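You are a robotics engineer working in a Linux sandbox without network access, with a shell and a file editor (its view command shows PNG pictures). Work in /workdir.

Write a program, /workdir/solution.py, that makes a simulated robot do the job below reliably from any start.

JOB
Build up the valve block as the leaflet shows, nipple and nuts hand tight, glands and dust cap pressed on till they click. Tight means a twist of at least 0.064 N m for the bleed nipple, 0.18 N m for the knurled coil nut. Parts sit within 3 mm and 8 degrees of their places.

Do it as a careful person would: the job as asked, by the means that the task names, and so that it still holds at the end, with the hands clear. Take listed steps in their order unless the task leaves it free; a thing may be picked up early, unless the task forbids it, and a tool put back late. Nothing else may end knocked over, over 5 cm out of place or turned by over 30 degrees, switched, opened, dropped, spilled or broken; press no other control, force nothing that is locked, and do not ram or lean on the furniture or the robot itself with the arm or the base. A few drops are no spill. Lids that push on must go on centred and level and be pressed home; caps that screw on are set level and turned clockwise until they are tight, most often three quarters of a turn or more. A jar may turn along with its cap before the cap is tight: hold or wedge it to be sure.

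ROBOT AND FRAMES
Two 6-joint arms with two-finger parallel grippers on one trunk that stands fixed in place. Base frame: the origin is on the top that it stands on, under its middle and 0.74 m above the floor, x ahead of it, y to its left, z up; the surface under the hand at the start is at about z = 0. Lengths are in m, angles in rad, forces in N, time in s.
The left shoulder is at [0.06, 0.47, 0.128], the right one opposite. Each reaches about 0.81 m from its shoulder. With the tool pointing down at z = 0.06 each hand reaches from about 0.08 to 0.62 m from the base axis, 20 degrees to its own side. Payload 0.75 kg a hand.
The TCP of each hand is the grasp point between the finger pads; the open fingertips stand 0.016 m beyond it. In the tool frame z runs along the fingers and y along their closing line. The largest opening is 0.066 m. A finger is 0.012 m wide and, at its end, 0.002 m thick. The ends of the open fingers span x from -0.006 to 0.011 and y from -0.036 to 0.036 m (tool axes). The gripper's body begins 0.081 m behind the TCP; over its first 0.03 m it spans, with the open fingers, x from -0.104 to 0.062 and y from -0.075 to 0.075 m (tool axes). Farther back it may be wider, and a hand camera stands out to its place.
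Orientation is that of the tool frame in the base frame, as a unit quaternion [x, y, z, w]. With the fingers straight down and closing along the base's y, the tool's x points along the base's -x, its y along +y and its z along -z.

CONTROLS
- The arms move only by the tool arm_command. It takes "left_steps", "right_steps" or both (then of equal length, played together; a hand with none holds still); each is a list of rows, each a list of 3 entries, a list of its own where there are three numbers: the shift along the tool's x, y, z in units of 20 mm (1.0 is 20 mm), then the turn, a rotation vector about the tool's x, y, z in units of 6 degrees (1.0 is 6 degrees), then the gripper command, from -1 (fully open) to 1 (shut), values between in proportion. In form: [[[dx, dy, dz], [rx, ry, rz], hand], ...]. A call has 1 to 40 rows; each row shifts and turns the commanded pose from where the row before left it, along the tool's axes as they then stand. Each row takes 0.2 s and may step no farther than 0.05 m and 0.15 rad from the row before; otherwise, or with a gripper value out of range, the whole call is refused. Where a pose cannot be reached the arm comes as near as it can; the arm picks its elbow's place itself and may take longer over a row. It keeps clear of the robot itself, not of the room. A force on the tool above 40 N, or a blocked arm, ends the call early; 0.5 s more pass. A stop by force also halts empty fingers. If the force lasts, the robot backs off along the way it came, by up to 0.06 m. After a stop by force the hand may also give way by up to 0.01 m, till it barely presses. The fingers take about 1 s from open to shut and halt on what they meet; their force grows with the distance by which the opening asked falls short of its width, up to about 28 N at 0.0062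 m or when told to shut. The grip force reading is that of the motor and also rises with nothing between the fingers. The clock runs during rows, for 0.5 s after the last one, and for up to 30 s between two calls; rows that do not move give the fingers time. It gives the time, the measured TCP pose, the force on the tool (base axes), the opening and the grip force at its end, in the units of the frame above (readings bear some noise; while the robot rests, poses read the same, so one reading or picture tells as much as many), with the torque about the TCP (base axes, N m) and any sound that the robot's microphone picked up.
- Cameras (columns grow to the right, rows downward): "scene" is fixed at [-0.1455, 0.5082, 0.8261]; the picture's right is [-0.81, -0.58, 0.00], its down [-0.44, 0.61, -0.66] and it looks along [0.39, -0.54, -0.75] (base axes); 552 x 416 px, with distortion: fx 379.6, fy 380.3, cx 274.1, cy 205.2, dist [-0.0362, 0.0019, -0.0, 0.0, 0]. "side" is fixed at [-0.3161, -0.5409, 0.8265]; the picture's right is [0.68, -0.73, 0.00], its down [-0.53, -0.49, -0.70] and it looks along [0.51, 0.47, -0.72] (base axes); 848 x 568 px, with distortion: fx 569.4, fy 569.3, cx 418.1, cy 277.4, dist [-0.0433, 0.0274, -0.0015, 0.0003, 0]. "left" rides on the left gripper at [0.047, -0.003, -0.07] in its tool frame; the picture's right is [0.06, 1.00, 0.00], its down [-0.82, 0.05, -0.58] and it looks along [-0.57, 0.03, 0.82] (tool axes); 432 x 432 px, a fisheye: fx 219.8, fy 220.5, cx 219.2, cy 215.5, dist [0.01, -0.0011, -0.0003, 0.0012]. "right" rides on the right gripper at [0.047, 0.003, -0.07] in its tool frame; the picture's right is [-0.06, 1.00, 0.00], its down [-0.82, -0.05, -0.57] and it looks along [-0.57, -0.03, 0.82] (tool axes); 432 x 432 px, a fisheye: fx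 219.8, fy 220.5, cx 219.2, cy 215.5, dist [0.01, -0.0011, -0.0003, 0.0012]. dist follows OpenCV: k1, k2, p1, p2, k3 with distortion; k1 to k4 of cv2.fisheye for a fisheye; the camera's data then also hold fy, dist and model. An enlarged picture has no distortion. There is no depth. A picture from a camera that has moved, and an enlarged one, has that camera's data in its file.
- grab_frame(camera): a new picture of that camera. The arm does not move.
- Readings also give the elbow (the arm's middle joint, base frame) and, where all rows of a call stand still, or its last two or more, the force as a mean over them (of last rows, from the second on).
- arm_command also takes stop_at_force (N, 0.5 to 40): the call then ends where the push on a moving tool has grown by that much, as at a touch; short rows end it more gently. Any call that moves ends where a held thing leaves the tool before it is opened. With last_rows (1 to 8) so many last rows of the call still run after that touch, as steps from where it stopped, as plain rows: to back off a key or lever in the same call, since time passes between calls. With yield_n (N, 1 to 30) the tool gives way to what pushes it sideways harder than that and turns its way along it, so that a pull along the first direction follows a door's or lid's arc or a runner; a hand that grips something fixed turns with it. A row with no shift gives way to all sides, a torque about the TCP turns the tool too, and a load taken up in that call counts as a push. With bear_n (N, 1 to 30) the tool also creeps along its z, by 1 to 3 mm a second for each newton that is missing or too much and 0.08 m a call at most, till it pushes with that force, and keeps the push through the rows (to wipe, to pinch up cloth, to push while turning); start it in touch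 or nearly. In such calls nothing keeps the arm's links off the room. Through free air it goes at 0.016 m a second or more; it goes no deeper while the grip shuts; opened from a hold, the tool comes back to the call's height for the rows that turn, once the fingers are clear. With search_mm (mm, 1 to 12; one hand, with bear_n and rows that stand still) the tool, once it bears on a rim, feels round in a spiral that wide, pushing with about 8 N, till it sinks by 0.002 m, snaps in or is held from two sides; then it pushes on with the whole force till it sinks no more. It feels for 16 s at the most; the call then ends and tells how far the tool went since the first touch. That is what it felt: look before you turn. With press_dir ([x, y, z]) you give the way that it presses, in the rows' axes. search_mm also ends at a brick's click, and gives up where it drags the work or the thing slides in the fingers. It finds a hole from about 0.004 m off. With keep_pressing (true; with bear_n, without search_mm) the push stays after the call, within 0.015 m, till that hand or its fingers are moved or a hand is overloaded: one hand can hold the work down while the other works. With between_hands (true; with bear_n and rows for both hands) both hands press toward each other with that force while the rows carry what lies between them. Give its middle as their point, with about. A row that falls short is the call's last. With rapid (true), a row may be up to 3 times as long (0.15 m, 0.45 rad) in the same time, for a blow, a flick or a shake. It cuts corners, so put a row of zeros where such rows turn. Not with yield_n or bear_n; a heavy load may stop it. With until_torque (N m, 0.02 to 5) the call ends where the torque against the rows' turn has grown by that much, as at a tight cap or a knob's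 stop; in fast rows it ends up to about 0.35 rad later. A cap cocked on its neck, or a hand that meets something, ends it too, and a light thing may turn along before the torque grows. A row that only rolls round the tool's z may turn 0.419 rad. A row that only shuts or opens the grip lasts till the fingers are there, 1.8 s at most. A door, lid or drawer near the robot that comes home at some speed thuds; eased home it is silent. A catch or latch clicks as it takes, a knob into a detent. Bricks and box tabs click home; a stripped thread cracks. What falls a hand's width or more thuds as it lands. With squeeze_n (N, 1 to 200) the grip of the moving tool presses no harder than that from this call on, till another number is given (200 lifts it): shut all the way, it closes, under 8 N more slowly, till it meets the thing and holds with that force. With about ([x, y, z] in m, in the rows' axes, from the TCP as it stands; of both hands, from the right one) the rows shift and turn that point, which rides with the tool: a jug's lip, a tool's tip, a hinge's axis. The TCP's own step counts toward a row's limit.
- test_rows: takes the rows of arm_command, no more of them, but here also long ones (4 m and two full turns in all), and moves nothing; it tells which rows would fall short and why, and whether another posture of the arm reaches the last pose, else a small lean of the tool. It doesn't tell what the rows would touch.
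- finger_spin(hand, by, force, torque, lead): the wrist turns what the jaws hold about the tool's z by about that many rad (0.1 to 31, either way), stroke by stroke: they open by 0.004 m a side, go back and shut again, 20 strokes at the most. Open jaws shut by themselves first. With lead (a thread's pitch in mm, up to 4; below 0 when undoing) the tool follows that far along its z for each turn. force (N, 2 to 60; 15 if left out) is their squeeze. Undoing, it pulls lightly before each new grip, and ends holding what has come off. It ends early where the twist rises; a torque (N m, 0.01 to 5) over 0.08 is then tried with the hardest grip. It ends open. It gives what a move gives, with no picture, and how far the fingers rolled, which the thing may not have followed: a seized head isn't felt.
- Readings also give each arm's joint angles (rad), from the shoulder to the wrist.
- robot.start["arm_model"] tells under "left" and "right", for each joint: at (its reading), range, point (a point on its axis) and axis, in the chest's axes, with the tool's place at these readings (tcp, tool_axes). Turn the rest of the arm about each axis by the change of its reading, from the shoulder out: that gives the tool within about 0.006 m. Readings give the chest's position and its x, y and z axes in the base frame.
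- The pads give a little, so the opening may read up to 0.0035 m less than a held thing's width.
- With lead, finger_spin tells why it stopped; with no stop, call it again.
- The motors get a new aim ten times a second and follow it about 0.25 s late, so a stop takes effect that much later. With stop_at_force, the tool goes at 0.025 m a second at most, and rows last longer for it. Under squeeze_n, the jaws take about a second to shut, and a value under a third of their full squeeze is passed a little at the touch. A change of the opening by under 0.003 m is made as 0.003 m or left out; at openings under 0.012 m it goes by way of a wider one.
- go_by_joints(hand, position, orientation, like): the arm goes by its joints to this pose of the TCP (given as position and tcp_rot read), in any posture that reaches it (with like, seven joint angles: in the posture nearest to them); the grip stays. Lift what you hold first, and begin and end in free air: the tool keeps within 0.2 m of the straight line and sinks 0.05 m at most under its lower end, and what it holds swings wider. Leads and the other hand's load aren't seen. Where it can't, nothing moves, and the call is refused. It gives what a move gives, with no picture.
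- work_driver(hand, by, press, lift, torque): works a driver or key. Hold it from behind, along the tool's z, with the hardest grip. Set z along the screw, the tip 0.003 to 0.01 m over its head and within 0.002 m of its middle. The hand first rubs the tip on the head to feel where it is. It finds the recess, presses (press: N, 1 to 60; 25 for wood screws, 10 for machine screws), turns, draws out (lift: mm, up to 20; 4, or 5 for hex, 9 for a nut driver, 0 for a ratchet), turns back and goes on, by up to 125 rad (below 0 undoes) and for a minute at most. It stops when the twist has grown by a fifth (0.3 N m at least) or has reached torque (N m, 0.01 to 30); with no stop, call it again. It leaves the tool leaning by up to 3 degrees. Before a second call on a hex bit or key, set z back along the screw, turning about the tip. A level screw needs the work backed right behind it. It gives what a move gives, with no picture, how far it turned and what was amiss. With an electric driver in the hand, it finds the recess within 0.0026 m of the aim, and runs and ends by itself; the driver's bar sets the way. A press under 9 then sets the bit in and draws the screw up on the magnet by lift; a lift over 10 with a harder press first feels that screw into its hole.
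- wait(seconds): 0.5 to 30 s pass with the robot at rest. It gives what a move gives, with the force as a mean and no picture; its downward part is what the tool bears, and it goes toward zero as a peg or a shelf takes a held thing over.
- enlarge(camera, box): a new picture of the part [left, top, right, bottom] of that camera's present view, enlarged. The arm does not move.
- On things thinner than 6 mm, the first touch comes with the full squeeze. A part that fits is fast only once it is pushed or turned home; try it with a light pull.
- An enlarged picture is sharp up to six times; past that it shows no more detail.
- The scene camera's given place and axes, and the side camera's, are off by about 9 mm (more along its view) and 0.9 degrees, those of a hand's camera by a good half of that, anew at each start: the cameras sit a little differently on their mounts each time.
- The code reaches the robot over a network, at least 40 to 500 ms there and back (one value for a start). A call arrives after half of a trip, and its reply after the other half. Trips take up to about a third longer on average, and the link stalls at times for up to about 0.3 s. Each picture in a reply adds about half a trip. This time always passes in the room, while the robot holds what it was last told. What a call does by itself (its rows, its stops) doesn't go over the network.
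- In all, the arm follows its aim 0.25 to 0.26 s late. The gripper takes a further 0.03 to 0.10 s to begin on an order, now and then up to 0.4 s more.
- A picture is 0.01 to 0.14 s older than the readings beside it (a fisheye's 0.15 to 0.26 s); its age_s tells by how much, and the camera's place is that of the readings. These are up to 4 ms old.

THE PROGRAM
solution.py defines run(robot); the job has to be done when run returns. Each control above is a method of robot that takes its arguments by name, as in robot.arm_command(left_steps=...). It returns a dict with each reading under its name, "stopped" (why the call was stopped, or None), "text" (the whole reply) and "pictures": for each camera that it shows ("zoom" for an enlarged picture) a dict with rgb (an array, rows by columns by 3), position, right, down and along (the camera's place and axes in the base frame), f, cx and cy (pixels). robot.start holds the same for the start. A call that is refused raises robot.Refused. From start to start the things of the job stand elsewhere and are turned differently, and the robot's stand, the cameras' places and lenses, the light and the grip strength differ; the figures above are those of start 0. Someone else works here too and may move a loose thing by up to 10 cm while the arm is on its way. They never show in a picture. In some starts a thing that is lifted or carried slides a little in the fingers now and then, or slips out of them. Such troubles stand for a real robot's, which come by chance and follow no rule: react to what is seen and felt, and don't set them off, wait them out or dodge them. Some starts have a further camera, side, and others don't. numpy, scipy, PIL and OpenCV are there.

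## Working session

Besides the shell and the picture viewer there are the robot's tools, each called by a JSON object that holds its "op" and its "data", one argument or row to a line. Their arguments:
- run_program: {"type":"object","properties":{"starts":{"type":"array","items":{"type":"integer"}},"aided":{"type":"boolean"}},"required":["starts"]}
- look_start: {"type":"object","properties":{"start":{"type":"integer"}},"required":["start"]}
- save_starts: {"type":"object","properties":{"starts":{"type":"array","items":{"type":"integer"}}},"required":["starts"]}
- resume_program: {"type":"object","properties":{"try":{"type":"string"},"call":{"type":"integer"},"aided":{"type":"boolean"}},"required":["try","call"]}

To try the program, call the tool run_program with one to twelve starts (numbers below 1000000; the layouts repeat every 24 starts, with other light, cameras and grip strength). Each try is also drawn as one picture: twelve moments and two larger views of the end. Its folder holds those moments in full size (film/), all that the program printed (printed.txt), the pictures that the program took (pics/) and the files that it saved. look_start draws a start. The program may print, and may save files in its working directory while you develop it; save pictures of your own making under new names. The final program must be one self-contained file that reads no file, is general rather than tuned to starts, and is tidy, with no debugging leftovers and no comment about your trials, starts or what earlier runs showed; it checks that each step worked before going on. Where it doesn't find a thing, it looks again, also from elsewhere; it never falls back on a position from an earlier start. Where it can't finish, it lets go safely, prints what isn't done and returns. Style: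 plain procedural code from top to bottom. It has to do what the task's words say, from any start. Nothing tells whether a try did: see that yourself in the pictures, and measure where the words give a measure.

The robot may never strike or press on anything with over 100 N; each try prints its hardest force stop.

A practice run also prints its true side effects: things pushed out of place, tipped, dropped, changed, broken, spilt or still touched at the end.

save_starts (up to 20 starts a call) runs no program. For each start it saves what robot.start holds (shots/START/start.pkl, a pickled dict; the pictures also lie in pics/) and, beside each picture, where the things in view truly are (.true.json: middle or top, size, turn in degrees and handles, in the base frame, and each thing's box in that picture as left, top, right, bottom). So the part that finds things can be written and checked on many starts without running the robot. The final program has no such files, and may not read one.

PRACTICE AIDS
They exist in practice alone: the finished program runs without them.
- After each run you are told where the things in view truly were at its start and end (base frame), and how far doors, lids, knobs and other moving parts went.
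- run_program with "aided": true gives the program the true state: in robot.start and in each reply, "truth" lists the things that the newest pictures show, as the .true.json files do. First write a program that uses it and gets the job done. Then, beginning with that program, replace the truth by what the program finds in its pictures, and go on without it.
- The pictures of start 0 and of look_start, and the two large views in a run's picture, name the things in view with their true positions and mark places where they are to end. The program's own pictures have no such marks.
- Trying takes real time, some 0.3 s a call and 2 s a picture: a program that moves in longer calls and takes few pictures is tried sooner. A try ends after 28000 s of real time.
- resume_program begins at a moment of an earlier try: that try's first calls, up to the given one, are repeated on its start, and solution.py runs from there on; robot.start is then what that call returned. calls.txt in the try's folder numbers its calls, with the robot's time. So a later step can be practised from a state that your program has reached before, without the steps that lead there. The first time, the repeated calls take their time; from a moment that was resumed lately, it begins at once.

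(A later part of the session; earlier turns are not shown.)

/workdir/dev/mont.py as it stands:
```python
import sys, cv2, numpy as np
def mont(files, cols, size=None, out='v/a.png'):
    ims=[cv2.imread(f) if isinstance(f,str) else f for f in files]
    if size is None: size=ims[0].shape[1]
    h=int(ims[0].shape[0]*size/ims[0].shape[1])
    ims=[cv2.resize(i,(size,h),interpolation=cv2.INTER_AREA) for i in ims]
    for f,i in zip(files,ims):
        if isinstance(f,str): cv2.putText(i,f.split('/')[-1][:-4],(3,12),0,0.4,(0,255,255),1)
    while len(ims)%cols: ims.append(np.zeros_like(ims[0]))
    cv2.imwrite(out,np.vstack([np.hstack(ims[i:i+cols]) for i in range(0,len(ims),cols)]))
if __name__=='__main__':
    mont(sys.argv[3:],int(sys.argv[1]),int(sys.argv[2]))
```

```bash
cd /workdir; head -290 src/g_handle.py
```

```text
# ---------------------------------------------------------------- planning a grip

SPARE = 0.012       # how much wider than a part the jaws open
LEANS = (0, 0.12, -0.12, 0.25, -0.25, 0.38, -0.38)
WIDE_LEANS = (0.5, -0.5, 0.6, -0.6, 0.7, -0.7, 0.78, -0.78, 0.86, -0.86)
YAWS = np.radians(np.arange(0, 360, 15))
FIRST_TURN = 1.3    # how far a threaded part is turned before it is first let go


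def spot_of(place, height):
    return apply(WORLD['block'], [*place, height])


def hover_height(kind):
    """Gives the height at which a part waits over its place, clear of a plunger in the tube."""
    return size_of(kind, 'mouth') + (0.016 if kind in ('seal', 'coil', 'nut') else 0.009)


def stands(part):
    return tilt_of(part['pose']) < 0.1


def grasp_yaws(part):
    axis, yaw = part['pose'][:3, 2], np.arctan2(-part['pose'][0, 1], part['pose'][1, 1])
    if abs(axis[2]) < 0.99:
        return np.arctan2(axis[1], axis[0]) + np.array([np.pi, 0])
    if part['kind'] == 'nipple':
        return yaw + np.pi / 2 + np.arange(6) * np.pi / 3
    if part['kind'] == 'coil':
        return yaw + np.radians([side * 90 + aside for side in (-1, 1) for aside in range(-40, 41, 10)])
    return YAWS


def grasp_pose(part, yaw, lean):
    axes = tool_axes(yaw, lean)
    if stands(part):
        tips = apply(part['pose'], [0, 0, size_of(part['kind'], 'tips') + 0.004 * abs(lean)])
    else:
        tips = apply(part['pose'], [0, 0, size_of(part['kind'], 'waist')]) + 0.004 * axes[:, 2]
    tips[2] = max(tips[2], part['ground'] + 0.005 * abs(np.sin(lean)))
    return frame(axes, tips - axes @ PAD)


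def pose_for(held, foot, yaw):
    """Gives the tool's pose at this yaw in which the held part stands upright on foot."""
    return upright(foot, yaw - heading_of(inverse(held))) @ inverse(held)


def cost_at(hand, pose, way_out, points, things, over_block):
    """Gives how awkward a pose is that the tool reaches from way_out above it."""
    if min(reach_left(hand, pose), reach_left(hand, shifted(pose, [0, 0, way_out]))) < 0:
        return np.inf
    room = clearance(apply(pose, points), things, over_block)
    return discomfort(room) + 0.05 * abs(roll_of(hand, pose)) if room > -0.008 else np.inf


def ways_to_take(part, hand, lean):
    points, things = hand_points(size_of(part['kind'], 'width') + SPARE), standing_things([part.get('place')], part)
    bottom = lowest_of(part['kind'], part['pose'])
    things = things[things[:, 2] > RACK_TOP] if bottom > 0.01 else things
    takes = [grasp_pose(part, yaw, lean) for yaw in grasp_yaws(part)]
    ways = [dict(part=part, hand=hand, take=take, held=inverse(take) @ part['pose'],
                 cost=cost_at(hand, take, 0.04, points, things, 'place' in part or bottom > 0.04)
                 + 0.5 * (WORLD['busy'] != hand)) for take in takes]
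    return [way for way in ways if way['cost'] < np.inf]


def ways_to_fit(part, place, hand):
    """Gives the ways in which a hand can take a part and fit it: its poses for both, and their cost."""
    kind = part['kind']
    points, things = hand_points(size_of(kind, 'width') + SPARE), standing_things([place], part)
    seat = spot_of(place, size_of(kind, 'seat'))

    def puts(held, yaws):
        turns = np.linspace(0, FIRST_TURN, 4) if kind in THREADS else [0]
        costs = [max(cost_at(hand, pose_for(held, seat, yaw - turn), hover_height(kind) - seat[2], points, things, True)
                     for turn in turns) for yaw in yaws]
        return [(cost, pose_for(held, seat, yaw)) for cost, yaw in zip(costs, yaws)
                if cost < np.inf and wrap(yaw - bearing(hand, seat)) - turns[-1] > -np.pi]

    ways = []
    for lean in LEANS if stands(part) else WIDE_LEANS[3::2] if kind in ('plunger', 'nipple') else ():
        takes = [way for way in ways_to_take(part, hand, lean) if way['held'][2, 2] < -0.5]
        fits = puts(takes[0]['held'], YAWS) if takes and kind != 'coil' else []
        for way in takes:
            if kind == 'coil':
                fits = puts(way['held'], [heading_of(inverse(way['held'])) + yaw_of(WORLD['block']) + COIL_TURN])
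            ways += [dict(way, put=put, cost=way['cost'] + cost + 4 * abs(lean) * stands(part)
                          + 0.05 * abs(roll_of(hand, way['take']) - roll_of(hand, put))) for cost, put in fits]
    return ways


def free_spots(hand, part):
    """Gives a few roomy spots on the table that the hand reaches with ease."""
    things, choices = standing_things(skip=part), []
    for x in np.arange(-0.36, 0.37, 0.02):
        for y in np.arange(-0.14, 0.15, 0.02):
            spot = spot_of((x, y), 0.005)[None]
            room = min(distance_to(spot, things), distance_to_block(spot), distance_to_leaflet(spot + [0, 0, 0.05]), 0.07)
            away = abs(np.linalg.norm(spot[0, :2] - ARM[hand]['shoulder'][:2]) - 0.3)
            if room > 0.03 and away < 0.15:
                choices.append((0.15 * away - room, spot[0, :2]))
    spots = []
    for _, spot in sorted(choices, key=lambda choice: choice[0]):
        if all(np.linalg.norm(spot - other) > 0.06 for other in spots):
            spots.append(spot)
    return spots[:4]


def resting(kind, held, axes, spot):
    """Gives the tool's pose with these axes in which the held part touches the table at spot."""
    pose = frame(axes, [0, 0, 0]) @ held
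    lowest = min(lowest_of(kind, pose), (finger_outline(0) @ axes[2]).min() - MM)
    return frame(axes, np.r_[spot - middle_of(kind, pose)[:2], -lowest])


def unrest(kind, tilt):
    """Gives a cost for setting a part down at this tilt: low if it will stand, higher if it will lie."""
    if tilt < 0.45 and kind not in ('plunger', 'nipple'):
        return 8 * tilt
    if -0.3 < tilt - np.pi / 2 < 0.2 or kind == 'gland' and 0.9 < tilt < np.pi / 2:
        return 8 + 8 * max(tilt - np.pi / 2, 0.0 if kind == 'gland' else np.pi / 2 - tilt)
    return 16 if tilt > 3 else np.inf


def cost_of_taking_again(kind, hand, pose):
    """Gives how awkward it is to take a part that has been laid down, at a lean that brings it upright."""
    part = dict(kind=kind, pose=pose, ground=0.0)
    costs = [way['cost'] for lean in WIDE_LEANS[-4:] for way in ways_to_take(part, hand, lean) if way['held'][2, 2] < -0.5]
    return min(costs + [8])


def ways_to_move(part, hand):
    """Gives the ways in which a hand can take a part and set it down on a free spot, upright if it can."""
    kind = part['kind']
    points, things = hand_points(size_of(kind, 'width') + SPARE), standing_things(skip=part)
    spots, ways = free_spots(hand, part), []
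    for lean in LEANS if stands(part) else LEANS[::3] + WIDE_LEANS:
        for way in sorted(ways_to_take(part, hand, lean), key=lambda way: way['cost'])[:2]:
            tilts = {new: unrest(kind, tilt_of(tool_axes(0, new) @ way['held'][:3, :3])) for new in LEANS + WIDE_LEANS}
            for new in sorted(tilts, key=tilts.get)[:3]:
                for spot in spots if tilts[new] < np.inf else ():
                    puts = [resting(kind, way['held'], tool_axes(yaw, new), spot) for yaw in YAWS[::2]]
                    ways += [dict(way, put=put, spot=spot, cost=way['cost'] + 5 + tilts[new] + abs(lean)
                                  + cost_at(hand, put, 0.03, points, things, False)) for put in puts]
    ways, further = [way for way in ways if way['cost'] < np.inf], {}
    for way in ways:
        laid = way['put'] @ way['held']
        if abs(laid[2, 2]) < 0.5:
            yaw = np.round(np.arctan2(laid[1, 2], laid[0, 2]) / YAWS[2]) * YAWS[2]
            if (yaw, *way['spot']) not in further:
                laid = lying(kind, rot_z(yaw) @ rot([0, np.pi / 2, 0]), way['spot'], 0)
                further[yaw, *way['spot']] = cost_of_taking_again(kind, hand, laid)
            way['cost'] += further[yaw, *way['spot']]
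    return ways


def plan(robot, parts, place, hands=HANDS):
    """Chooses a part, the hand and its poses for taking and for putting, and clears that hand's way."""
    ways = [way for part in parts for hand in hands for way in ways_to_fit(part, place, hand)]
    for moving in (False, True):
        if moving:
            ways += [way for part in parts for hand in hands if 'place' not in part for way in ways_to_move(part, hand)]
        ways = sorted(ways, key=lambda way: way['cost'])
        tested = {}
        for way in ways:
            if way['cost'] > 6 and not moving or len(tested) > 60:
                break
            make_way(robot, way['hand'])
            for pose in (way['take'], way['put']):
                key = pose.round(4).tobytes()
                tested[key] = tested[key] if key in tested else allowed(robot, way['hand'], pose)
                if not tested[key]:
                    break
            else:
                note('plan', kind=way['part']['kind'], **{k: v for k, v in way.items() if k != 'part'})
                return way
    raise Trouble('it is out of reach')


# ---------------------------------------------------------------- taking and setting down

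def look_at_part(robot, hand, part, yaw):
    """Measures a part where it stands."""
    kind, foot = part['kind'], part['pose'][:3, 3]
    travel(robot, hand, viewpoint(hand, foot, 0.213 + max(0, foot[2] - 0.04), 0.03, yaw),
           opening=size_of(kind, 'width') + SPARE)
    fix_aim(robot, hand)
    picture = photograph_around(robot, hand, extent(kind, part['pose']), 0.016)
    pose, share = measure(picture, kind, foot, yaw_of(part['pose']), 90)
    note('look', kind=kind, pose=pose, share=share, picture=picture, foot=foot)
    if share < 0.25:
        raise Trouble('it is not where it was')
    part['pose'] = upright([*pose[:2, 3], foot[2]], yaw_of(pose))


def still_there(robot, hand, part):
    """Looks past the open fingers whether a part has stayed where it was measured."""
    picture = photograph_around(robot, hand, extent(part['kind'], part['pose']), 0.01)
    seen = inverse(picture['pose']) @ part['pose']
    covered = silhouette(picture, part['kind'], seen) & (picture['fingers'] == 0)
    model = part_model(part['kind'], sunk_of(part['kind'], part['pose']), stands(part))
    shift = best_shift(picture, seen, model, 60) * np.linalg.norm(seen[:3, 3]) / picture['f']
    bare = colours_of(picture)['bare'][covered].sum() / max(covered.sum(), 1)
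    note('there', kind=part['kind'], pose=part['pose'], picture=picture, shift=shift, bare=bare)
    return bare < 0.6 and np.linalg.norm(shift) < (0.0045 if stands(part) else 0.01)


def come_over(robot, hand, kind, grasp, top, point=PAD):
    """Brings the open fingers over a part whose top is at this height."""
    above = within_reach(hand, shifted(grasp, [0, 0, top + 0.008 - apply(grasp, PAD)[2]]))
    travel(robot, hand, above, opening=size_of(kind, 'width') + SPARE)
    settle(robot, hand, joints_for(hand, above), point, 0.0015, 0.002, 2)


def come_down(robot, hand, grasp, point=PAD):
    goal = joints_for(hand, grasp, ARM[hand]['q'])
    go(robot, hand, grasp, 0.005)
    if blocked(hand) and miss_of(hand, goal, point)[2] > 0.004:
        raise Trouble('something is in the way')
    creep(robot, hand, goal, point, 0.002, 0.0015)
    note('down', miss=miss_of(hand, goal, point))


def shut_on(robot, hand, kind):
    width = set_fingers(robot, hand, 0, squeeze_n=KINDS[kind]['squeeze'])
    if not -0.0065 < width - size_of(kind, 'width') < 0.003:
        set_fingers(robot, hand, max(width, size_of(kind, 'width')) + SPARE)
        raise Trouble('the fingers missed it')


def holding(hand):
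    return ARM[hand]['opening'] == 0 and ARM[hand]['reply'][hand + '_opening'] > 0.003


def rise(robot, hand, by, pace=0.006):
    go(robot, hand, within_reach(hand, shifted(true_tool(hand), [0, 0, by])), pace)


def grip(robot, way):
    """Grips a part. Gives its pose in the tool's frame."""
    hand, part = way['hand'], way['part']
    kind = part['kind']
    top = max(top for _, _, top, _ in cylinders_of(kind, part['pose']))
    come_over(robot, hand, kind, way['take'], top)
    if 'place' not in part and not still_there(robot, hand, part):
        raise Trouble('it has been moved')
    come_down(robot, hand, way['take'])
    if top < part['ground'] + 0.008:
        bear_down(robot, hand, 5)
    shut_on(robot, hand, kind)
    held = inverse(true_tool(hand)) @ shifted(part['pose'], [0, 0, 0.0005])
    held[1, 3] -= apply(held, [0, 0, size_of(kind, 'tips' if stands(part) else 'waist')])[1]
    note('grip', kind=kind, width=ARM[hand]['reply'][hand + '_opening'], held=held)
    return held


def look_at_held(robot, hand, kind, held):
    """Measures the part in the fingers. Gives its pose in the tool's frame."""
    if not holding(hand):
        raise Trouble('it has slipped out of the fingers')
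    picture = photograph_around(robot, hand, extent(kind, true_tool(hand) @ held), 0.006)
    lens, whole = inverse(true_mount(hand)), part_model(kind)
    axis = held[:3, 2]
    across = np.cross([0, 1, 0], axis) / np.linalg.norm(np.cross([0, 1, 0], axis))
    pinch = frame(held[:3, :3].T @ np.array([across, np.cross(axis, across), axis]).T,
                  [0, 0, (PAD - [0, 0, 0.003] - held[:3, 3]) @ axis])

    def model(eye):
        points, directions = whole(apply(pinch, eye))
        return apply(inverse(pinch), points), directions @ pinch[:3, :3]

    def moved(values):
        return nudged(expected, np.r_[values[:3] * MM, values[3:] * 0.1, 0])

    def mismatch(values):
        wrong = silhouette(picture, kind, moved(values) @ inverse(pinch)) ^ colours_of(picture)['green']
        return wrong[picture['fingers'] == 0].mean() + 2e-5 * values @ values

    expected = lens @ held @ pinch
    if kind == 'seal':
        seen, share = fit(picture, moved(least(mismatch, 5, 1.5)), model, (0.001, 0.001, 0.002, 0.05, 0.05, 0.01), (3, 2, 2))
    else:
        seen, share = max((fit(picture, slid(picture, guess, model, 30, LEVEL), model,
                               (0.002, 0.001, 0.0005, 0.01, 0.03, 0.03), expected=guess)
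                           for guess in (expected, nudged(expected, [0, 0, -0.002, 0, 0, 0]),
                                         nudged(expected, [0, 0, 0, 0, 0.1, 0]), nudged(expected, [0, 0, 0, 0, -0.1, 0]))),
                          key=lambda result: result[1] - 20 * np.linalg.norm(pose_gap(result[0], expected) * ([1] * 3 + [0.04] * 3)))
    now = inverse(lens) @ seen @ inverse(pinch)
    note('held', kind=kind, before=held, now=now, share=share, picture=picture, pose=true_tool(hand) @ now,
```

```bash
cd /workdir; tail -n +291 src/g_handle.py; cat src/h_check.py
```

```text
         change=inverse(expected) @ seen, hand=hand, mount=true_mount(hand))
    return now


def carry(robot, hand, kind, held, goal):
    """Carries the held part to where the tool has the pose goal."""
    depth = max(apply(pose, PAD)[2] - lowest_of(kind, pose @ held) for pose in (true_tool(hand), goal))
    travel(robot, hand, within_reach(hand, goal), max(depth, 0))


def let_go(robot, hand, kind):
    WORLD['held'] = None
    ease(robot, hand)
    set_fingers(robot, hand, size_of(kind, 'width') + SPARE)
    rise(robot, hand, height_of(kind) - size_of(kind, 'tips') + 0.01)


def set_down(robot, hand, kind, held, goal, depth):
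    """Sets the held part down with the tool at the pose goal, coming from depth above it."""
    above = within_reach(hand, shifted(goal, [0, 0, depth]))
    carry(robot, hand, kind, held, above)
    settle(robot, hand, joints_for(hand, above), held[:3, 3], 0.001, 0.002, 6)
    come_down(robot, hand, goal, held[:3, 3])
    let_go(robot, hand, kind)


# ---------------------------------------------------------------- fitting a part

def picture_of_block(robot, hand, place, more):
    corners = [(place[0] + x, y, BLOCK_TOP) for x in (-0.05, 0.05) for y in (-0.05, 0.05)]
    return photograph_around(robot, hand, np.vstack([apply(WORLD['block'], corners), more]), 0.02)


def block_in(picture, cover):
    """Gives the block's pose as it shows in this picture, past the thing that the points of cover enclose."""
    picture = dict(picture, fingers=picture['fingers'].copy())
    pixels = project(picture, apply(inverse(picture['pose']), cover))
    cv2.fillConvexPoly(picture['fingers'], cv2.convexHull(pixels.astype(np.int32)), 1)
    seen, share = fit(picture, inverse(picture['pose']) @ WORLD['block'], block_model,
                      (0.001, 0.001, 0.0005, 0.003, 0.003, 0.004), (5, 4, 3, 2, 2))
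    note('block', share=share, picture=picture, pose=picture['pose'] @ seen,
         change=inverse(WORLD['block']) @ picture['pose'] @ seen)
    return picture['pose'] @ seen if share > 0.5 else WORLD['block']


def foot_height(hand, held):
    return (true_tool(hand) @ held)[2, 3]


def enter(robot, hand, kind, held, goal):
    """Sets the held part's foot over the pose goal and lowers it by the shoulder alone, so that it keeps its line."""
    arm, foot = ARM[hand], held[:3, 3]
    over = swung_to(hand, joints_for(hand, goal @ inverse(held), arm['q']), foot, hover_height(kind))
    shiver(robot, hand, over, np.ones(6))
    settle(robot, hand, over, foot, 0.0025, 0.003)
    for allowed_miss, heights in ((0.0004, [0.003]), (0.0006, [-0.004, -0.007, -0.01, -0.013])):
        if take_aim(robot, hand, foot, goal[:3, 3], allowed_miss) > 0.002:
            raise Trouble('the arm could not take aim')
        start, level = arm['q'], foot_height(hand, held)
        rest = arm['aim'].copy()
        rest[1] = start[1] - sag(hand, start)[1] + SLIDING[1]
        for height in goal[2, 3] + np.array(heights):
            if height < level:
                levels = np.linspace(level, height, 2 + int((level - height) / 0.002))[1:]
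                play(robot, hand, [rest + swung_to(hand, start, foot, level) - start for level in levels])
                level = height
            note('enter', gap=(true_tool(hand) @ held)[:3, 3] - goal[:3, 3])
            if foot_height(hand, held) < goal[2, 3] - 0.003:
                return True
    return False


def lower(robot, hand, held, goal, height):
    """Moves the held part's foot straight down to this height. Tells whether it gets there with a light push."""
    for push in (0, 4, 8):
        go(robot, hand, shifted(goal, [0, 0, height - goal[2, 3]]) @ inverse(held), 0.004, push=push)
        note('lower', to=height, push=push, gap=(true_tool(hand) @ held)[:3, 3] - np.r_[goal[:2, 3], 0])
        if WORLD['clicked'] or foot_height(hand, held) < height + 0.004:
            return True
        if blocked(hand):
            break
    return False


def holds_fast(robot, hand, held):
    """Tells whether the held part stays down under a light pull."""
    low = foot_height(hand, held)
    bear_down(robot, hand, -4)
    note('pull', low=low, z=foot_height(hand, held))
    return foot_height(hand, held) < low + 0.003


def slide_home(robot, hand, kind, held, goal):
    """Lowers a part that has entered its place and presses it on if it has to click. Tells whether it is down."""
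    seat = size_of(kind, 'seat') + (0.002 if kind in ('plunger', 'seal') + CLICKING else 0)
    start = foot_height(hand, held)
    for height in np.linspace(start, seat, 2 + int(abs(start - seat) / 0.014))[1:]:
        if not lower(robot, hand, held, goal, height) and foot_height(hand, held) > seat + 0.007:
            return False
    if kind in CLICKING:
        set_fingers(robot, hand, 0, squeeze_n=200)
        for force in (8, 14, 20, 26, 30):
            if not WORLD['clicked']:
                bear_down(robot, hand, force)
        WORLD['fast'] = WORLD['clicked']
    return True


def swing(robot, hand, pose, centre, angle, pitch=0.0, push=0.0):
    """Turns the tool from pose about the upright through centre, following a thread. Gives the last pose."""
    way, q = [], ARM[hand]['q']
    count = int(abs(angle) / 0.13) + 1
    for _ in range(count):
        pose = shifted(turned(pose, centre, angle / count), [0, 0, pitch * MM * angle / count / (2 * np.pi)])
        q = joints_for(hand, pose, q)
        way.append(q)
    follow(robot, hand, way, push)
    return pose


def try_to_fit(robot, hand, kind, held, goal):
    """Sets the held part in at the pose goal, and gives a thread its first turn. Tells whether it went in."""
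    WORLD['clicked'] = False
    entered = enter(robot, hand, kind, held, goal)
    if kind not in THREADS:
        return entered and slide_home(robot, hand, kind, held, goal)
    swing(robot, hand, true_tool(hand), goal[:3, 3], -FIRST_TURN, THREADS[kind]['pitch'], 2)
    WORLD['turned'] = FIRST_TURN
    return holds_fast(robot, hand, held)


def put_in(robot, way, place, held):
    """Carries the held part over its place and sets it in, with a few tries."""
    hand, kind, yaw = way['hand'], way['part']['kind'], heading_of(way['put'])
    hover = spot_of(place, hover_height(kind))
    carry(robot, hand, kind, held, pose_for(held, hover, yaw))
    for aside in ((0, 0), (0, 0), (0.8, 0), (-0.8, 0), (0, 0.8), (0, -0.8)):
        held = WORLD['held'] = look_at_held(robot, hand, kind, held)
        if reach_left(hand, pose_for(held, hover, yaw)) < -0.004 or held[:3, 2] @ way['held'][:3, 2] < np.cos(0.33):
            break
        block = block_in(picture_of_block(robot, hand, place, spot_of(place, 0)), extent(kind, true_tool(hand) @ held))
        mouth = apply(block, [*(place + np.array(aside) * MM), size_of(kind, 'mouth')])
        goal = upright(mouth, yaw_of(block) + COIL_TURN) if kind == 'coil' else pose_for(held, mouth, yaw) @ held
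        try:
            if try_to_fit(robot, hand, kind, held, goal):
                let_go(robot, hand, kind)
                return
        except Trouble as trouble:
            print('%s: %s' % (kind, trouble))
            note('trouble', kind=kind, why=str(trouble))
            if not holding(hand):
                raise
        rise(robot, hand, hover[2] + 0.004 - foot_height(hand, held), 0.005)
        go(robot, hand, within_reach(hand, pose_for(held, hover + [0, 0, 0.004], yaw)), 0.005)
        fix_aim(robot, hand)
    raise Trouble('it would not go in')


def fetch(robot, kind, place):
    """Takes a loose part of this kind and puts it in its place. A fallen or cramped one is first set up elsewhere."""
    parts = [part for part in WORLD['parts'] if part['kind'] == kind]
    if not parts:
        raise Trouble('none was found')
    for _ in range(6):
        parts = [part for part in parts if part.get('fell')][:1] or parts
        if parts[0].get('fell'):
            examine(robot, 'left' if parts[0]['pose'][1, 3] > 0 else 'right', parts[0])
        looked = WORLD['busy']
        way = plan(robot, parts, place)
        part, hand = way['part'], way['hand']
        if stands(part):
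            look_at_part(robot, hand, part, heading_of(way['take']))
        elif hand != looked:
            examine(robot, hand, part)
        way = plan(robot, [part], place, [hand])
        held = WORLD['held'] = grip(robot, way)
        WORLD['parts'] = [other for other in WORLD['parts'] if other is not part]
        rise(robot, hand, 0.03)
        if 'spot' not in way:
            return put_in(robot, way, place, held)
        held = look_at_held(robot, hand, kind, held)
        goal = resting(kind, held, way['put'][:3, :3], way['spot'])
        set_down(robot, hand, kind, held, goal, 0.015)
        parts = [dict(kind=kind, pose=goal @ held, ground=0.0, fell=True)]
        WORLD['parts'] += parts
    raise Trouble('it could not be set upright')


def seat_again(robot, kind, place, seen):
    """Grips a part that is in its place but not home, turns it true and presses it down."""
    part = dict(kind=kind, pose=upright(seen[:3, 3], yaw_of(seen)), ground=BLOCK_TOP, place=place)
    way = plan(robot, [part], place)
    hand, held = way['hand'], grip(robot, way)
    if kind == 'coil':
        swing(robot, hand, true_tool(hand), seen[:3, 3], roll_of(hand, way['put']) - roll_of(hand, way['take']))
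    WORLD['clicked'] = False
    slide_home(robot, hand, kind, held, upright(seen[:3, 3], yaw_of(true_tool(hand) @ held)))
    bear_down(robot, hand, 10)
    if kind in CLICKING and not WORLD['clicked']:
        WORLD['fast'] = holds_fast(robot, hand, held)
    let_go(robot, hand, kind)


# ---------------------------------------------------------------- screwing

AXLE = np.array([0.002, 0, PAD[2]])     # where a screw's axis lies between the fingertips
SPARE_TURNING = 0.008


def screwing_pose(hand, kind, centre, roll):
    axes = tool_axes(bearing(hand, centre) + roll)
    return frame(axes, np.r_[centre[:2], THREADS[kind]['tips'] * MM] - axes @ AXLE)


def free_arc(hand, kind, place):
    """Gives the longest range of rolls in which the hand can turn round a threaded part."""
    things, points = standing_things([place]), hand_points(size_of(kind, 'width') + SPARE_TURNING)
    best, first = (0, 0), None
    for roll in np.arange(-2.6, 2.61, 0.1):
        pose = screwing_pose(hand, kind, spot_of(place, 0), roll)
        if reach_left(hand, shifted(pose, [0, 0, 0.02])) < 0 or clearance(apply(pose, points), things, True) < 0.002:
            first = None
            continue
        first = roll if first is None else first
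        best = max(best, (first, roll), key=lambda arc: arc[1] - arc[0])
    return best


def screwing_hand(kind, place):
    def liking(hand):
        low, high = free_arc(hand, kind, place)
        return high - low + (hand == WORLD['busy'])
    return max(HANDS, key=liking)


def tighten(robot, hand, kind, place, seen):
    """Screws a started part down, stroke by stroke, till the wrist feels that it is tight."""
    arm, thread, centre = ARM[hand], THREADS[kind], seen[:3, 3]
    low, high = free_arc(hand, kind, place)
    roll = high - (high + bearing(hand, centre) - yaw_of(seen) - np.pi / 2) % thread['flats']
    note('arc', low=low, high=high, roll=roll)
    come_over(robot, hand, kind, screwing_pose(hand, kind, centre, roll), centre[2] + height_of(kind), AXLE)
    come_down(robot, hand, screwing_pose(hand, kind, centre, roll), AXLE)
    running, hits = [0.04], 0
    for _ in range(60):
        shut_on(robot, hand, kind)
        pose = true_tool(hand)
        while roll > low + 0.01 and hits < 3 and apply(true_tool(hand), AXLE)[2] < apply(pose, AXLE)[2] + 0.0025:
            step = min(roll - low, 0.05 if hits else np.clip(thread['turn'] - WORLD['turned'], 0.125, 2.1))
            pose = swing(robot, hand, pose, centre, -step, thread['pitch'])
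            roll, WORLD['turned'] = roll - step, WORLD['turned'] + step
            twist = arm['reply'][hand + '_wrist_torque'][2]
            hits = hits + 1 if twist - np.median(running) > thread['twist'] else 0
            if twist < 0.12:
                running.append(twist)
            note('twist', turned=WORLD['turned'], twist=twist, z=apply(true_tool(hand), AXLE)[2])
        ease(robot, hand)
        set_fingers(robot, hand, size_of(kind, 'width') + SPARE_TURNING)
        fix_aim(robot, hand)
        if hits >= 3 or WORLD['turned'] > thread['turn'] + 16:
            break
        back = (high - roll) // thread['flats'] * thread['flats']
        pose = shifted(screwing_pose(hand, kind, centre, roll), [0, 0, 0.002])
        creep(robot, hand, joints_for(hand, pose, arm['q']), AXLE, 0.003, 0.003)
        swing(robot, hand, pose, centre, back)
        roll += back
        creep(robot, hand, joints_for(hand, screwing_pose(hand, kind, centre, roll), arm['q']), AXLE, 0.002, 0.002)
    rise(robot, hand, 0.025)
    WORLD['fast'] = hits >= 3

# ---------------------------------------------------------------- checking a place

def face_points(kind):
    inner, outer, height = np.array(FACES[kind][:3]) * MM
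    return np.vstack([circle(0, 0, height, inner + share * (outer - inner), 20)[0] for share in (0.35, 0.55, 0.75)])


def tube_is_empty(picture, tube):
    """Tells whether that part of a tube's inner rim shows which a plunger would hide. tube: its pose."""
    points, directions = circle(0, 0, TUBE_TOP, 0.0055, 48)
    seen = inverse(picture['pose']) @ tube
    far = hidden(points, inverse(seen)[:3, 3], posts_of('plunger', (0, 0, size_of('plunger', 'seat')), -0.0006))
    return edge_match(picture, seen, (points[far], directions[far])) >= 0.8 * far.sum()


def measure_in_place(picture, block, kind, place, known=False):
    """Looks for a part on the axis of its place. Gives its pose in the block's frame, or None."""
    lens, seat = inverse(picture['pose']) @ block, size_of(kind, 'seat')
    rim = {'piston': BLOCK_TOP, 'gland': BLOCK_TOP, 'nipple': BLOCK_TOP, 'plunger': TUBE_TOP}.get(kind, 0)

    def match(height):
        pose = lens @ upright([*place, height])
        edges = part_model(kind, rim - height, False)(inverse(pose)[:3, 3])
        colour = share_of(picture, FACES[kind][3], apply(block, face_points(kind) + [*place, height]))
        head_start = 0.15 * (kind not in THREADS and abs(height - seat) < 0.002)
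        return edge_match(picture, pose, edges) / len(edges[0]) * (0.5 + colour) + head_start

    height = seat if known else max(np.arange(seat - 0.003, size_of(kind, 'mouth') + 0.002, 0.0007), key=match)
    seen = lens @ upright([*place, height])
    if kind in ('nipple', 'coil'):
        seen = best_turn(picture, kind, seen, 0.15 * (kind == 'coil'))
    seen, share = fit(picture, seen, part_model(kind, rim - height), (0.0002, 0.0002, 0.003, 0.002, 0.002, 0.1), (5, 3, 2, 2))
    colour = share_of(picture, FACES[kind][3], apply(picture['pose'] @ seen, face_points(kind)))
    note('seen', kind=kind, place=place, share=share, colour=colour, match=match(height), local=inverse(lens) @ seen)
    if kind == 'plunger':
        there = not tube_is_empty(picture, block @ upright([*place, 0]))
    else:
        there = colour > 0.5 and match(height) > (0.7 if kind == 'coil' else 0.4)
    return inverse(lens) @ seen if known or there and share > (0.25 if kind == 'seal' else 0.39) else None


def look_at_place(robot, hand, kind, place, known, yaw=None):
    foot = spot_of(place, size_of(kind, 'seat'))
    travel(robot, hand, viewpoint(hand, foot, max(0.213, foot[2] + height_of(kind) + 0.11), 0.07, yaw), opening=FULLY_OPEN)
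    fix_aim(robot, hand)
    cover = extent(kind, upright(foot))
    picture = picture_of_block(robot, hand, place, cover)
    block = block_in(picture, cover)
    note('after', kind=kind, place=place, picture=picture, block=block)
    return block, measure_in_place(picture, block, kind, place, known)


def is_square(seen, middle):
    return abs(wrap(yaw_of(seen) - middle)) < np.radians(5)


def inspect(robot, hand, kind, place, known=False):
    """Looks at a place on the block, from a second side too if the part seems to be missing or turned.

    Gives the block's pose and that of the part in it, if there is one.
    """
    make_way(robot, hand)
    block, seen = look_at_place(robot, hand, kind, place, known)
    if seen is None or kind == 'coil' and not is_square(seen, COIL_TURN * (not known)):
        first, tool = seen, true_tool(hand)
        yaw = heading_of(tool) - np.copysign(1.6, roll_of(hand, tool))
        block, seen = look_at_place(robot, hand, kind, place, known, yaw)
        if first is not None and seen is not None and abs(wrap(yaw_of(first) - yaw_of(seen))) < 0.25:
            seen = seen @ upright([0, 0, 0], wrap(yaw_of(first) - yaw_of(seen)) / 2)
    return block, seen


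def is_home(kind, seen, slack):
    square = kind != 'coil' or is_square(seen, COIL_TURN)
    fast = WORLD['fast'] or kind not in (*THREADS, *CLICKING)
    return square and fast and seen[2, 3] < size_of(kind, 'seat') + slack


# ---------------------------------------------------------------- the job

ATTEMPTS = 10


def persist(robot, step, *arguments):
    """Runs a step, and up to twice more if it meets trouble."""
    for _ in range(2):
        try:
            return step(robot, *arguments)
        except Trouble as trouble:
            print('Once more, since %s' % trouble)
            note('trouble', kind='persist', why=str(trouble)); checkpoint('trouble')
    return step(robot, *arguments)


def come_free(robot):
    """Frees the working hand and lifts it. A loose part that it still holds is set down on the table."""
    hand, kind = WORLD['busy'], WORLD['kind']
    ease(robot, hand)
    if holding(hand) and WORLD['held'] is not None:
        held, spots = WORLD['held'], free_spots(hand, None)
        rise(robot, hand, 0.03)
        if spots:
            axes = rot_z(bearing(hand, spots[0]) - heading_of(true_tool(hand))) @ true_tool(hand)[:3, :3]
            set_down(robot, hand, kind, held, resting(kind, held, axes, spots[0]), 0.015)
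    WORLD['held'] = None
    set_fingers(robot, hand, ARM[hand]['reply'][hand + '_opening'] + SPARE)
    rise(robot, hand, 0.03)


def assemble(robot, kind, place):
    """Fits a part, looks whether it is home and goes on from what is seen till it is."""
    WORLD['kind'], seen, slack, troubles = kind, None, 0.0035, 0
    for attempt in range(ATTEMPTS):
        try:
            if seen is None:
                WORLD['fast'], WORLD['turned'], troubles = False, 0.0, 0
                fetch(robot, kind, place)
            elif kind in THREADS:
                tighten(robot, WORLD['busy'], kind, place, block @ seen)
                slack = 0.005
            else:
                seat_again(robot, kind, place, block @ seen)
                slack = 0.005
        except Trouble as trouble:
            print('%s: %s' % (kind, trouble))
            note('trouble', kind=kind, why=str(trouble)); checkpoint('trouble')
            WORLD['lost'], troubles = true_tool(WORLD['busy'])[:3, 3] * [1, 1, 0], troubles + (seen is not None)
            persist(robot, come_free)
        hand = screwing_hand(kind, place) if kind in THREADS and not WORLD['fast'] else WORLD['busy']
        block, seen = persist(robot, inspect, hand, kind, place)
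        if seen is not None and is_home(kind, seen, slack):
            WORLD['fitted'].append((kind, place))
            checkpoint(kind)
            return
        if seen is None or troubles > 1:
            seen = None
            persist(robot, survey, attempt)
    raise Trouble('the %s could not be fitted' % kind)


def true_up_coil(robot, place):
    """Looks whether a nut has taken its coil too far round. If so, turns the coil back and tightens the nut anew."""
    for _ in range(3):
        block, seen = persist(robot, inspect, WORLD['busy'], 'coil', place, True)
        if abs(yaw_of(seen)) < np.radians(6.5) and WORLD['fast']:
            return
        try:
            WORLD['fast'], WORLD['turned'] = False, THREADS['nut']['turn']
            if abs(yaw_of(seen)) > np.radians(4):
                seat_again(robot, 'coil', place, block @ seen)
            block, seen = inspect(robot, screwing_hand('nut', place), 'nut', place, True)
            tighten(robot, WORLD['busy'], 'nut', place, block @ seen)
        except Trouble as trouble:
            print('coil: %s' % trouble)
            note('trouble', kind='coil', why=str(trouble)); checkpoint('trouble')
            persist(robot, come_free)
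    print('Not sure: a coil may stand turned, or its nut may be loose.')


def build_up(robot):
    for hand in HANDS:
        fix_aim(robot, hand)
    for hand in HANDS:
        persist(robot, calibrate_hand, hand)
    for attempt in range(3):
        if any(missing_of(kind) for kind in KINDS):
            persist(robot, survey, attempt)
    checkpoint('survey')
    for kind in KINDS:
        for place in KINDS[kind]['places']:
            assemble(robot, kind, place)
            if kind == 'nut':
                true_up_coil(robot, place)


def run(robot):
    learn_arms(robot.start)
    WORLD.clear()
    WORLD.update(parts=[], racks=[], decoys=[], fitted=[], views=[], leaflet=upright([0, 0.13, 0]),
                 busy='right', lost=np.array([0.2, 0, 0]), kind=None, held=None, clicked=False)
    try:
        try:
            build_up(robot)
        except Exception as trouble:
            print('Giving up: %s' % trouble)
            note('fatal', text=traceback.format_exc()); checkpoint('failed')
            persist(robot, come_free)
        persist(robot, park, WORLD['busy'])
    except (Trouble, robot.Refused) as trouble:
        print('The hand could not be taken aside: %s' % trouble)
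    undone = [kind for kind in KINDS for place in KINDS[kind]['places'] if (kind, place) not in WORLD['fitted']]
    print('Not fitted: %s.' % ', '.join(undone) if undone else 'All parts are fitted.')
```

```bash
cd /workdir; cat dev/wrap.py; cat dev/exp6.py; cat dev/exp10.py; cat dev/sub.py; cat dev/fake.py; grep -n "note(\|checkpoint(" src/*.py | wc -l; awk 'length>120' src/*.py | wc -l
```

```text
import pickle, time, traceback
np.set_printoptions(precision=2, suppress=True, linewidth=200)
LOG = []
def slim(p): return {k: v for k, v in p.items() if k not in ('soft', 'edges', 'fingers', 'colours')}
def note(what, **k):
    if 'picture' in k: k['picture'] = slim(k['picture'])
    LOG.append(dict(what=what, call=CALLS[0], fitted=list(WORLD.get('fitted', [])), **k))
CALLS = [0]
class Spy:
    def __init__(s, r): s.r = r; s.start = r.start; s.Refused = r.Refused
    def __getattr__(s, name):
        def f(**k):
            try: out = getattr(s.r, name)(**k)
            except s.Refused as e:
                LOG.append(dict(what='refused', name=name, args=k, text=str(e), call=CALLS[0])); raise
            CALLS[0] += 1
            LOG.append(dict(what='call', name=name, call=CALLS[0], args={a: (len(b) if a.endswith('steps') else b) for a, b in k.items()}, out={a: b for a, b in out.items() if a != 'pictures'},
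                            aim={h: ARM[h]['aim'] for h in ARM}))
            return out
        return f
def checkpoint(tag):
    LOG.append(dict(what='state', tag=tag, call=CALLS[0], state=pickle.dumps(({h: {k: v for k, v in a.items() if k != 'lens'} for h, a in ARM.items()}, {k: v for k, v in WORLD.items() if k != 'usual'}))))
    if tag == 'survey': LOG[-1]['usual'] = {k: (v * 255).astype(np.uint8) for k, v in WORLD['usual'].items()}
def dump(robot):
    pickle.dump(dict(log=LOG, start=robot.start), open('log.pkl', 'wb'))
def restore(robot):
    import base64, zlib
    S=pickle.loads(zlib.decompress(base64.b85decode(STATES)))
    def gap(s):
        if 'left_joint angles' in robot.start: return sum(np.abs(np.array(robot.start[h+'_joint angles'])[JOINTS]-s[0][h]['q']).sum() for h in HANDS)
        C=camera_pose(robot.start['pictures']['zoom']); ARM.update(s[0])
        return min(np.abs(forward(h,s[0][h]['q'])[0]@s[0][h]['mount']-C).sum() for h in HANDS)
    A,W,X=min(S,key=gap); ARM.update(A); WORLD.update(W); WORLD['usual']={k:v/np.float32(255) for k,v in W['usual'].items()}
    for h in HANDS: ARM[h]['lens']['rgb']=np.zeros((432,432,3),np.uint8)
    return X
def truth_near(reply,place,name):
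    c=[t for t in reply.get('truth') or [] if name in t['name'] and np.hypot(t['centre'][0]-place[0],t['centre'][1]-place[1])<.02]
    return c[0] if c else None
_run=run
def run(robot):
    robot=Spy(robot)
    try: _run(robot)
    except Exception: print(traceback.format_exc()[-500:])
    finally: dump(robot)
    for l in LOG:
        if l['what']=='fatal' and 'Trouble:' not in l['text']: print(l['text'][-500:])
SLIP=dict(rows=None)
_play=play
def play(robot,hand,aims,opening=None,**options):
    arm=ARM[hand]
    if SLIP['rows'] is not None and WORLD['held'] is not None and holding(hand) and opening is None:
        passed=rows_for(hand,aims)[1]
        if len(passed)>SLIP['rows']:
            n=SLIP['rows']; SLIP['rows']=None; w=arm['reply'][hand+'_opening']
            if n: _play(robot,hand,passed[:n])
            _play(robot,hand,passed[n:n+3],w+.007); _play(robot,hand,[arm['aim']],0); arm['unsure']=True
            raise Trouble('let fall')
        SLIP['rows']-=len(passed)
    return _play(robot,hand,aims,opening,**options)
def build_up(robot):
    rng=np.random.default_rng(int(abs(robot.start['left_position'][0]*1e5+robot.start['right_position'][1]*1e6))+SEED)
    for hand in HANDS: fix_aim(robot,hand)
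    for hand in HANDS: calibrate_hand(robot,hand)
    survey(robot,0); checkpoint('survey')
    for kind,place,drop in TEST:
        if kind=='gland' and ('piston',place) not in WORLD['fitted'] or kind=='cap' and ('nipple',place) not in WORLD['fitted'] or kind=='nut' and ('coil',place) not in WORLD['fitted']: continue
        SLIP['rows']=int(rng.integers(7,24)) if drop else None
        try: assemble(robot,kind,place)
        except Trouble as e:
            print('%d %s'%(CALLS[0],e)); checkpoint('failed'); WORLD['parts']=[p for p in WORLD['parts'] if not p.get('fell')]; WORLD['fitted'].append((kind,(9,9)))
SEED=1; TEST=[(k,p,k!='seal') for k in ('piston','gland','seal','coil','nut') for p in KINDS[k]['places'][:2]]
_home=is_home
def is_home(kind,seen,slack): return kind=='nut' or _home(kind,seen,slack)
_print=print
def print(*a):
    if not re.search('let fall|Not fitted',str(a[0])): _print(*[str(x)[:70] for x in a])
_run=run
def run(robot):
    robot=Spy(robot)
    try: _run(robot)
    except Exception: _print(traceback.format_exc()[-500:])
    finally: dump(robot)
    for l in LOG:
        if l['what']=='fatal' and 'Trouble:' not in l['text']: _print(l['text'][-500:])
ATTEMPTS=6
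def sub(path,*pairs):
    s=open(path).read()
    for a,b in zip(pairs[::2],pairs[1::2]):
        assert s.count(a)==1,(path,a,s.count(a))
        s=s.replace(a,b)
    open(path,'w').write(s)
def cut(path,a,b,new):
    s=open(path).read(); i=s.index(a); j=s.index(b,i) if b else len(s)
    open(path,'w').write(s[:i]+new+s[j:])
"""kinematic stand-in, to catch slips of the pen before a try"""
import pickle,sys,json,glob,time
exec(open('/workdir/solution.py').read())
class Fake:
    class Refused(Exception): pass
    def __init__(s,n):
        s.start=pickle.load(open(f'/workdir/shots/{n}/start.pkl','rb')); s.t=0; s.open={h:.066 for h in HANDS}; s.T={}; s.q={}; s.w=.012
        s.start['truth']=[t for f in glob.glob(f'/workdir/shots/{n}/pics/*.true.json') for t in (lambda d:d if isinstance(d,list) else d['things'])(json.load(open(f)))]
        nut=[t for t in s.start['truth'] if 'nut' in t['name']][0]; s.start['truth']+=[dict(nut,centre=[nut['centre'][0]+dx,np.sign(nut['centre'][1])*y,0]) for dx,y in((-.05,.15),(-.06,.29))]
    def reply(s):
        o=dict(stopped=None,text='heard: snap',clock=s.t,truth=s.start['truth'])
        for h in HANDS:
            q=s.q.get(h,ARM[h]['zero']); q=q+(sag(h,q)-ARM[h]['drift'])*(h in s.q); T=forward(h,q)[0]
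            o.update({h+'_position':T[:3,3].tolist(),h+'_tcp_rot':Rotation.from_matrix(T[:3,:3]).as_quat(),h+'_joint angles':np.insert(q,2,0).tolist(),h+'_opening':s.open[h],h+'_force':[0,0,0],h+'_wrist_torque':[0,0,.4*(WORLD.get('turned',0)>(38 if s.w<.02 else 20))]})
        return o
    def go_by_joints(s,hand,position,orientation,like=None):
        s.T[hand]=frame(Rotation.from_quat(orientation).as_matrix(),position); s.q[hand]=backward(hand,s.T[hand],ARM[hand]['q']); s.t+=1.2; return s.reply()
    def arm_command(s,**k):
        for h in HANDS:
            for d,r,g in k.get(h+'_steps',[]):
                assert np.linalg.norm(d)*.02<=.05 and (np.linalg.norm(r)*np.radians(6)<=.15 or np.hypot(r[0],r[1])==0),(d,r)
                s.T[h]=s.T[h]@frame(rot(np.array(r)*np.radians(6)),np.array(d)*.02); s.q[h]=backward(h,s.T[h],s.q[h]); s.t+=.2; s.open[h]=.033*(1-g) if g<1 else s.w
                q=s.q[h]
                if q[2]<.41 or (q<ARM[h]['limits'][:,0]).any() or (q>ARM[h]['limits'][:,1]).any(): print('LIMIT',h,q)
        s.t+=.7; return s.reply()
    def test_rows(s,**k): return dict(text='')
    def enlarge(s,camera,box):
        h=camera; q=s.q[h]+sag(h,s.q[h])-ARM[h]['drift']; C=forward(h,q)[0]@ARM[h]['mount']
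        return dict(pictures=dict(zoom=dict(rgb=np.zeros((432,432,3),np.uint8),position=C[:3,3],right=C[:3,0],down=C[:3,1],along=C[:3,2],f=300,cx=216,cy=400)))
BL={0:(.181,-.017,-91),1:(.164,-.01,-90),2:(.155,-.007,-90),3:(.126,-.031,90),4:(.184,-.018,-90),5:(.133,-.026,89),6:(.165,.004,-90),7:(.188,.008,91),8:(.153,-.02,-89),9:(.17,-.011,-90),10:(.2,-.002,-90),11:(.197,-.016,-91),12:(.121,.014,90),13:(.173,-.017,-90)}
def view_block(robot,hand,anywhere):
    b=BL[N]; WORLD['block']=upright([b[0],b[1],0],np.radians(b[2])); WORLD['views'].append((hand,0,0)); return True
_measure=measure
def measure(picture,kind,foot,yaw,*a):
    _measure(picture,kind,foot,yaw,*a); F.w=KINDS[kind]['width']*MM; return upright(foot,yaw),1
_held=look_at_held
def look_at_held(robot,hand,kind,held): _held(robot,hand,kind,held); return held
def dump(robot): pass
NAMES={'piston':'piston','piston gland':'gland','bleed nipple':'nipple','dust cap':'cap','valve plunger':'plunger','coil seal':'seal','solenoid coil':'coil','knurled coil nut':'nut'}
def find_all(pictures):
    WORLD['parts']=[]; WORLD['usual']={}
    if N==10: WORLD['leaflet']=upright([-.12,.188,0],-.31)
    else: WORLD['leaflet']=upright([0,.21,0])
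    for t in F.start['truth']:
        k=NAMES[t['name']]; foot=np.r_[t['centre'][:2],KINDS[k]['rest']*MM]
        if all(np.linalg.norm(p['pose'][:2,3]-foot[:2])>.02 for p in WORLD['parts']):
            WORLD['parts'].append(dict(kind=k,pose=upright(foot,np.radians(t['yaw'])),ground=0.))
            if KINDS[k]['rest']: WORLD['racks'].append((*foot[:2],.03,.036))
_mip=measure_in_place; ONCE=set()
def still_there(robot,hand,part,f=still_there): f(robot,hand,part); return True
def measure_in_place(picture,block,kind,place,known=False):
    _mip(picture,block,kind,place); up=.006*((kind,N) not in ONCE); ONCE.add((kind,N)); return upright([*place,size_of(kind,'seat')+up],up*50)
def holds_fast(robot,hand,held,f=holds_fast): f(robot,hand,held); return True
def checkpoint(t): pass
if __name__=='__main__':
  for N in map(int,sys.argv[1:]):
    LOG.clear(); WORLD.clear(); F=Fake(N); t=time.time(); run(F); print('start',N,'sim %.0f real %.0f'%(F.t,time.time()-t),'views',len(WORLD['views']))
    for l in LOG:
        if l['what']=='arc': print('     arc %.1f %.1f'%(l['low'],l['high']))
        if l['what']=='plan': print('  ',l['kind'],l['hand'],'%.2f lean %.2f take %.0f put %.0f'%(l['cost'],l['take'][2,0],np.degrees(roll_of(l['hand'],l['take'])),np.degrees(roll_of(l['hand'],l['put']))),l.get('spot',''))
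31
22
```

```bash
cd /workdir; cat t57.py t75.py; ls runs; python3 --version; python3 -c "import pyflakes" ; python3 -c "import pycodestyle"
```

```text
import sys,time; sys.path.insert(0,'/workdir/dev')
from show import *
import show
from mont import mont
from multiprocessing import Pool
cv2.setNumThreads(1)
F,S=pickle.load(open('fallen.pkl','rb'))
def one(i):
    f=F[i]; s=S[f['n']]; WORLD.clear(); WORLD.update(pickle.loads(pickle.dumps(s['world']))); t=f['truth']; c=np.array(t['centre']); R=[]
    show.note=lambda w,**k: R.extend(k['results'])
    WORLD['parts']=[p for p in WORLD['parts'] if np.hypot(*(p['pose'][:2,3]-c[:2]))>.012]
    P=[dict(p,soft=cv2.GaussianBlur(np.sqrt(p['rgb'].astype(np.float32))*16,(0,0),0.9)) for p in f['pictures']]
    ground=0 if c[2]<.028 else .0305 if f['kind']=='plunger' else .05
    t0=time.time(); pose,cv,ed=best_rest(P,f['kind'],c+np.random.default_rng(i).uniform(-.008,.008,3),ground)
    ims=[]
    for p in P:
        im=p['rgb'][...,::-1].copy(); seen=inverse(p['pose'])@pose
        for u,v in project(p,apply(seen,part_model(f['kind'],keyed=f['kind']=='coil')(inverse(seen)[:3,3])[0])): cv2.circle(im,(int(u),int(v)),1,(255,255,0),-1)
        im=im[66:366,66:366].copy(); cv2.putText(im,'%d t%.0f>%.0f'%(i,t.get('tilt',0),np.degrees(tilt_of(pose))),(3,24),0,.8,(0,255,255),2); ims.append(im)
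    return '%2d s%d %-7s t%3.0f>%3.0f dz%+5.1f low%+5.1f %2.0fs | %s'%(i,f['n'],f['kind'],t.get('tilt',0),np.degrees(tilt_of(pose)),(middle_of(f['kind'],pose)[2]-c[2])*1000,(lowest_of(f['kind'],pose)-ground)*1000,time.time()-t0,
        '  '.join('%3.0f:%.2f/%.2f'%(np.degrees(tilt_of(p)),a,b) for p,a,b in sorted(R,key=lambda r:-r[1]-.3*r[2])[:4])),ims,pose
if __name__=='__main__':
    I=[i for k in sys.argv[1].split(',') for i,f in enumerate(F) if f['kind']==k or k==str(i)]
    R=Pool(2).map(one,I,1)
    for r in R: print(r[0])
    mont([im for r in R for im in r[1]],8 if len(R)>6 else 4,220 if len(R)>6 else 400); pickle.dump({i:r[2] for i,r in zip(I,R)},open('rest.pkl','wb'))
import sys,time; sys.path.insert(0,'/workdir/dev')
from show import *
for run,kind,call,state,start in pickle.load(open('reach.pkl','rb')):
    learn_arms(start); A,W=pickle.loads(state); WORLD.clear(); WORLD.update(W)
    for h in A: ARM[h].update(A[h])
    part=[p for p in WORLD['parts'] if p['kind']==kind and p.get('fell')][0]; m=middle_of(kind,part['pose']); hand='left' if m[1]>0 else 'right'
    print(run,kind,m*1000,'axis',part['pose'][:3,2].round(2),'x',part['pose'][:3,1].round(2),'from shoulder %.0f'%(np.linalg.norm(m[:2]-ARM[hand]['shoulder'][:2])*1000))
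    pts,things=hand_points(size_of(kind,'width')+SPARE),standing_things([None],part)
    R=[]
    for lean in LEANS+WIDE_LEANS:
        for yaw in grasp_yaws(part):
            t=grasp_pose(part,yaw,lean); R.append((min(reach_left(hand,t),reach_left(hand,shifted(t,[0,0,.04])))*1000,clearance(apply(t,pts),things)*1000,lean,np.degrees(yaw),joints_for(hand,t)))
    for r in sorted(R,key=lambda r:-min(r[0],r[1]))[:3]: print('   reach %.0f clear %.0f lean %.2f yaw %.0f'%r[:4],r[4].round(2).tolist())
    t=time.time(); w=ways_to_move(part,hand); print('   moves',len(w),min([x['cost'] for x in w]+[99]),'%.0fs'%(time.time()-t))
print(ARM['left']['limits'].round(2).tolist())
001_start0
004_start3
005_start0
006_start0
006_start6
007_start0
007_start2
007_start4
007_start6
008_start0
008_start2
008_start4
008_start6
009_start4
010_start6
011_start6
012_start0
013_start0
013_start10
013_start3
013_start7
014_start0
014_start3
014_start7
015_start0
015_start1
015_start10
015_start12
015_start13
015_start2
015_start3
015_start4
015_start5
015_start6
015_start8
015_start9
016_start0
017_start0
017_start2
017_start4
017_start5
017_start7
017_start9
018_start24
018_start25
018_start26
018_start27
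018_start28
018_start29
018_start30
018_start31
018_start32
018_start33
018_start34
018_start35
021_start36
021_start37
021_start48
021_start51
021_start52
021_start55
021_start57
021_start59
022_start120
022_start121
022_start124
022_start126
022_start130
022_start131
022_start132
022_start133
023_start122
023_start123
023_start125
023_start127
023_start128
023_start129
023_start144
023_start145
Python 3.13.15Traceback (most recent call last):
  File "<string>", line 1, in <module>
    import pyflakes
ModuleNotFoundError: No module named 'pyflakes'
Traceback (most recent call last):
  File "<string>", line 1, in <module>
    import pycodestyle
ModuleNotFoundError: No module named 'pycodestyle'
```

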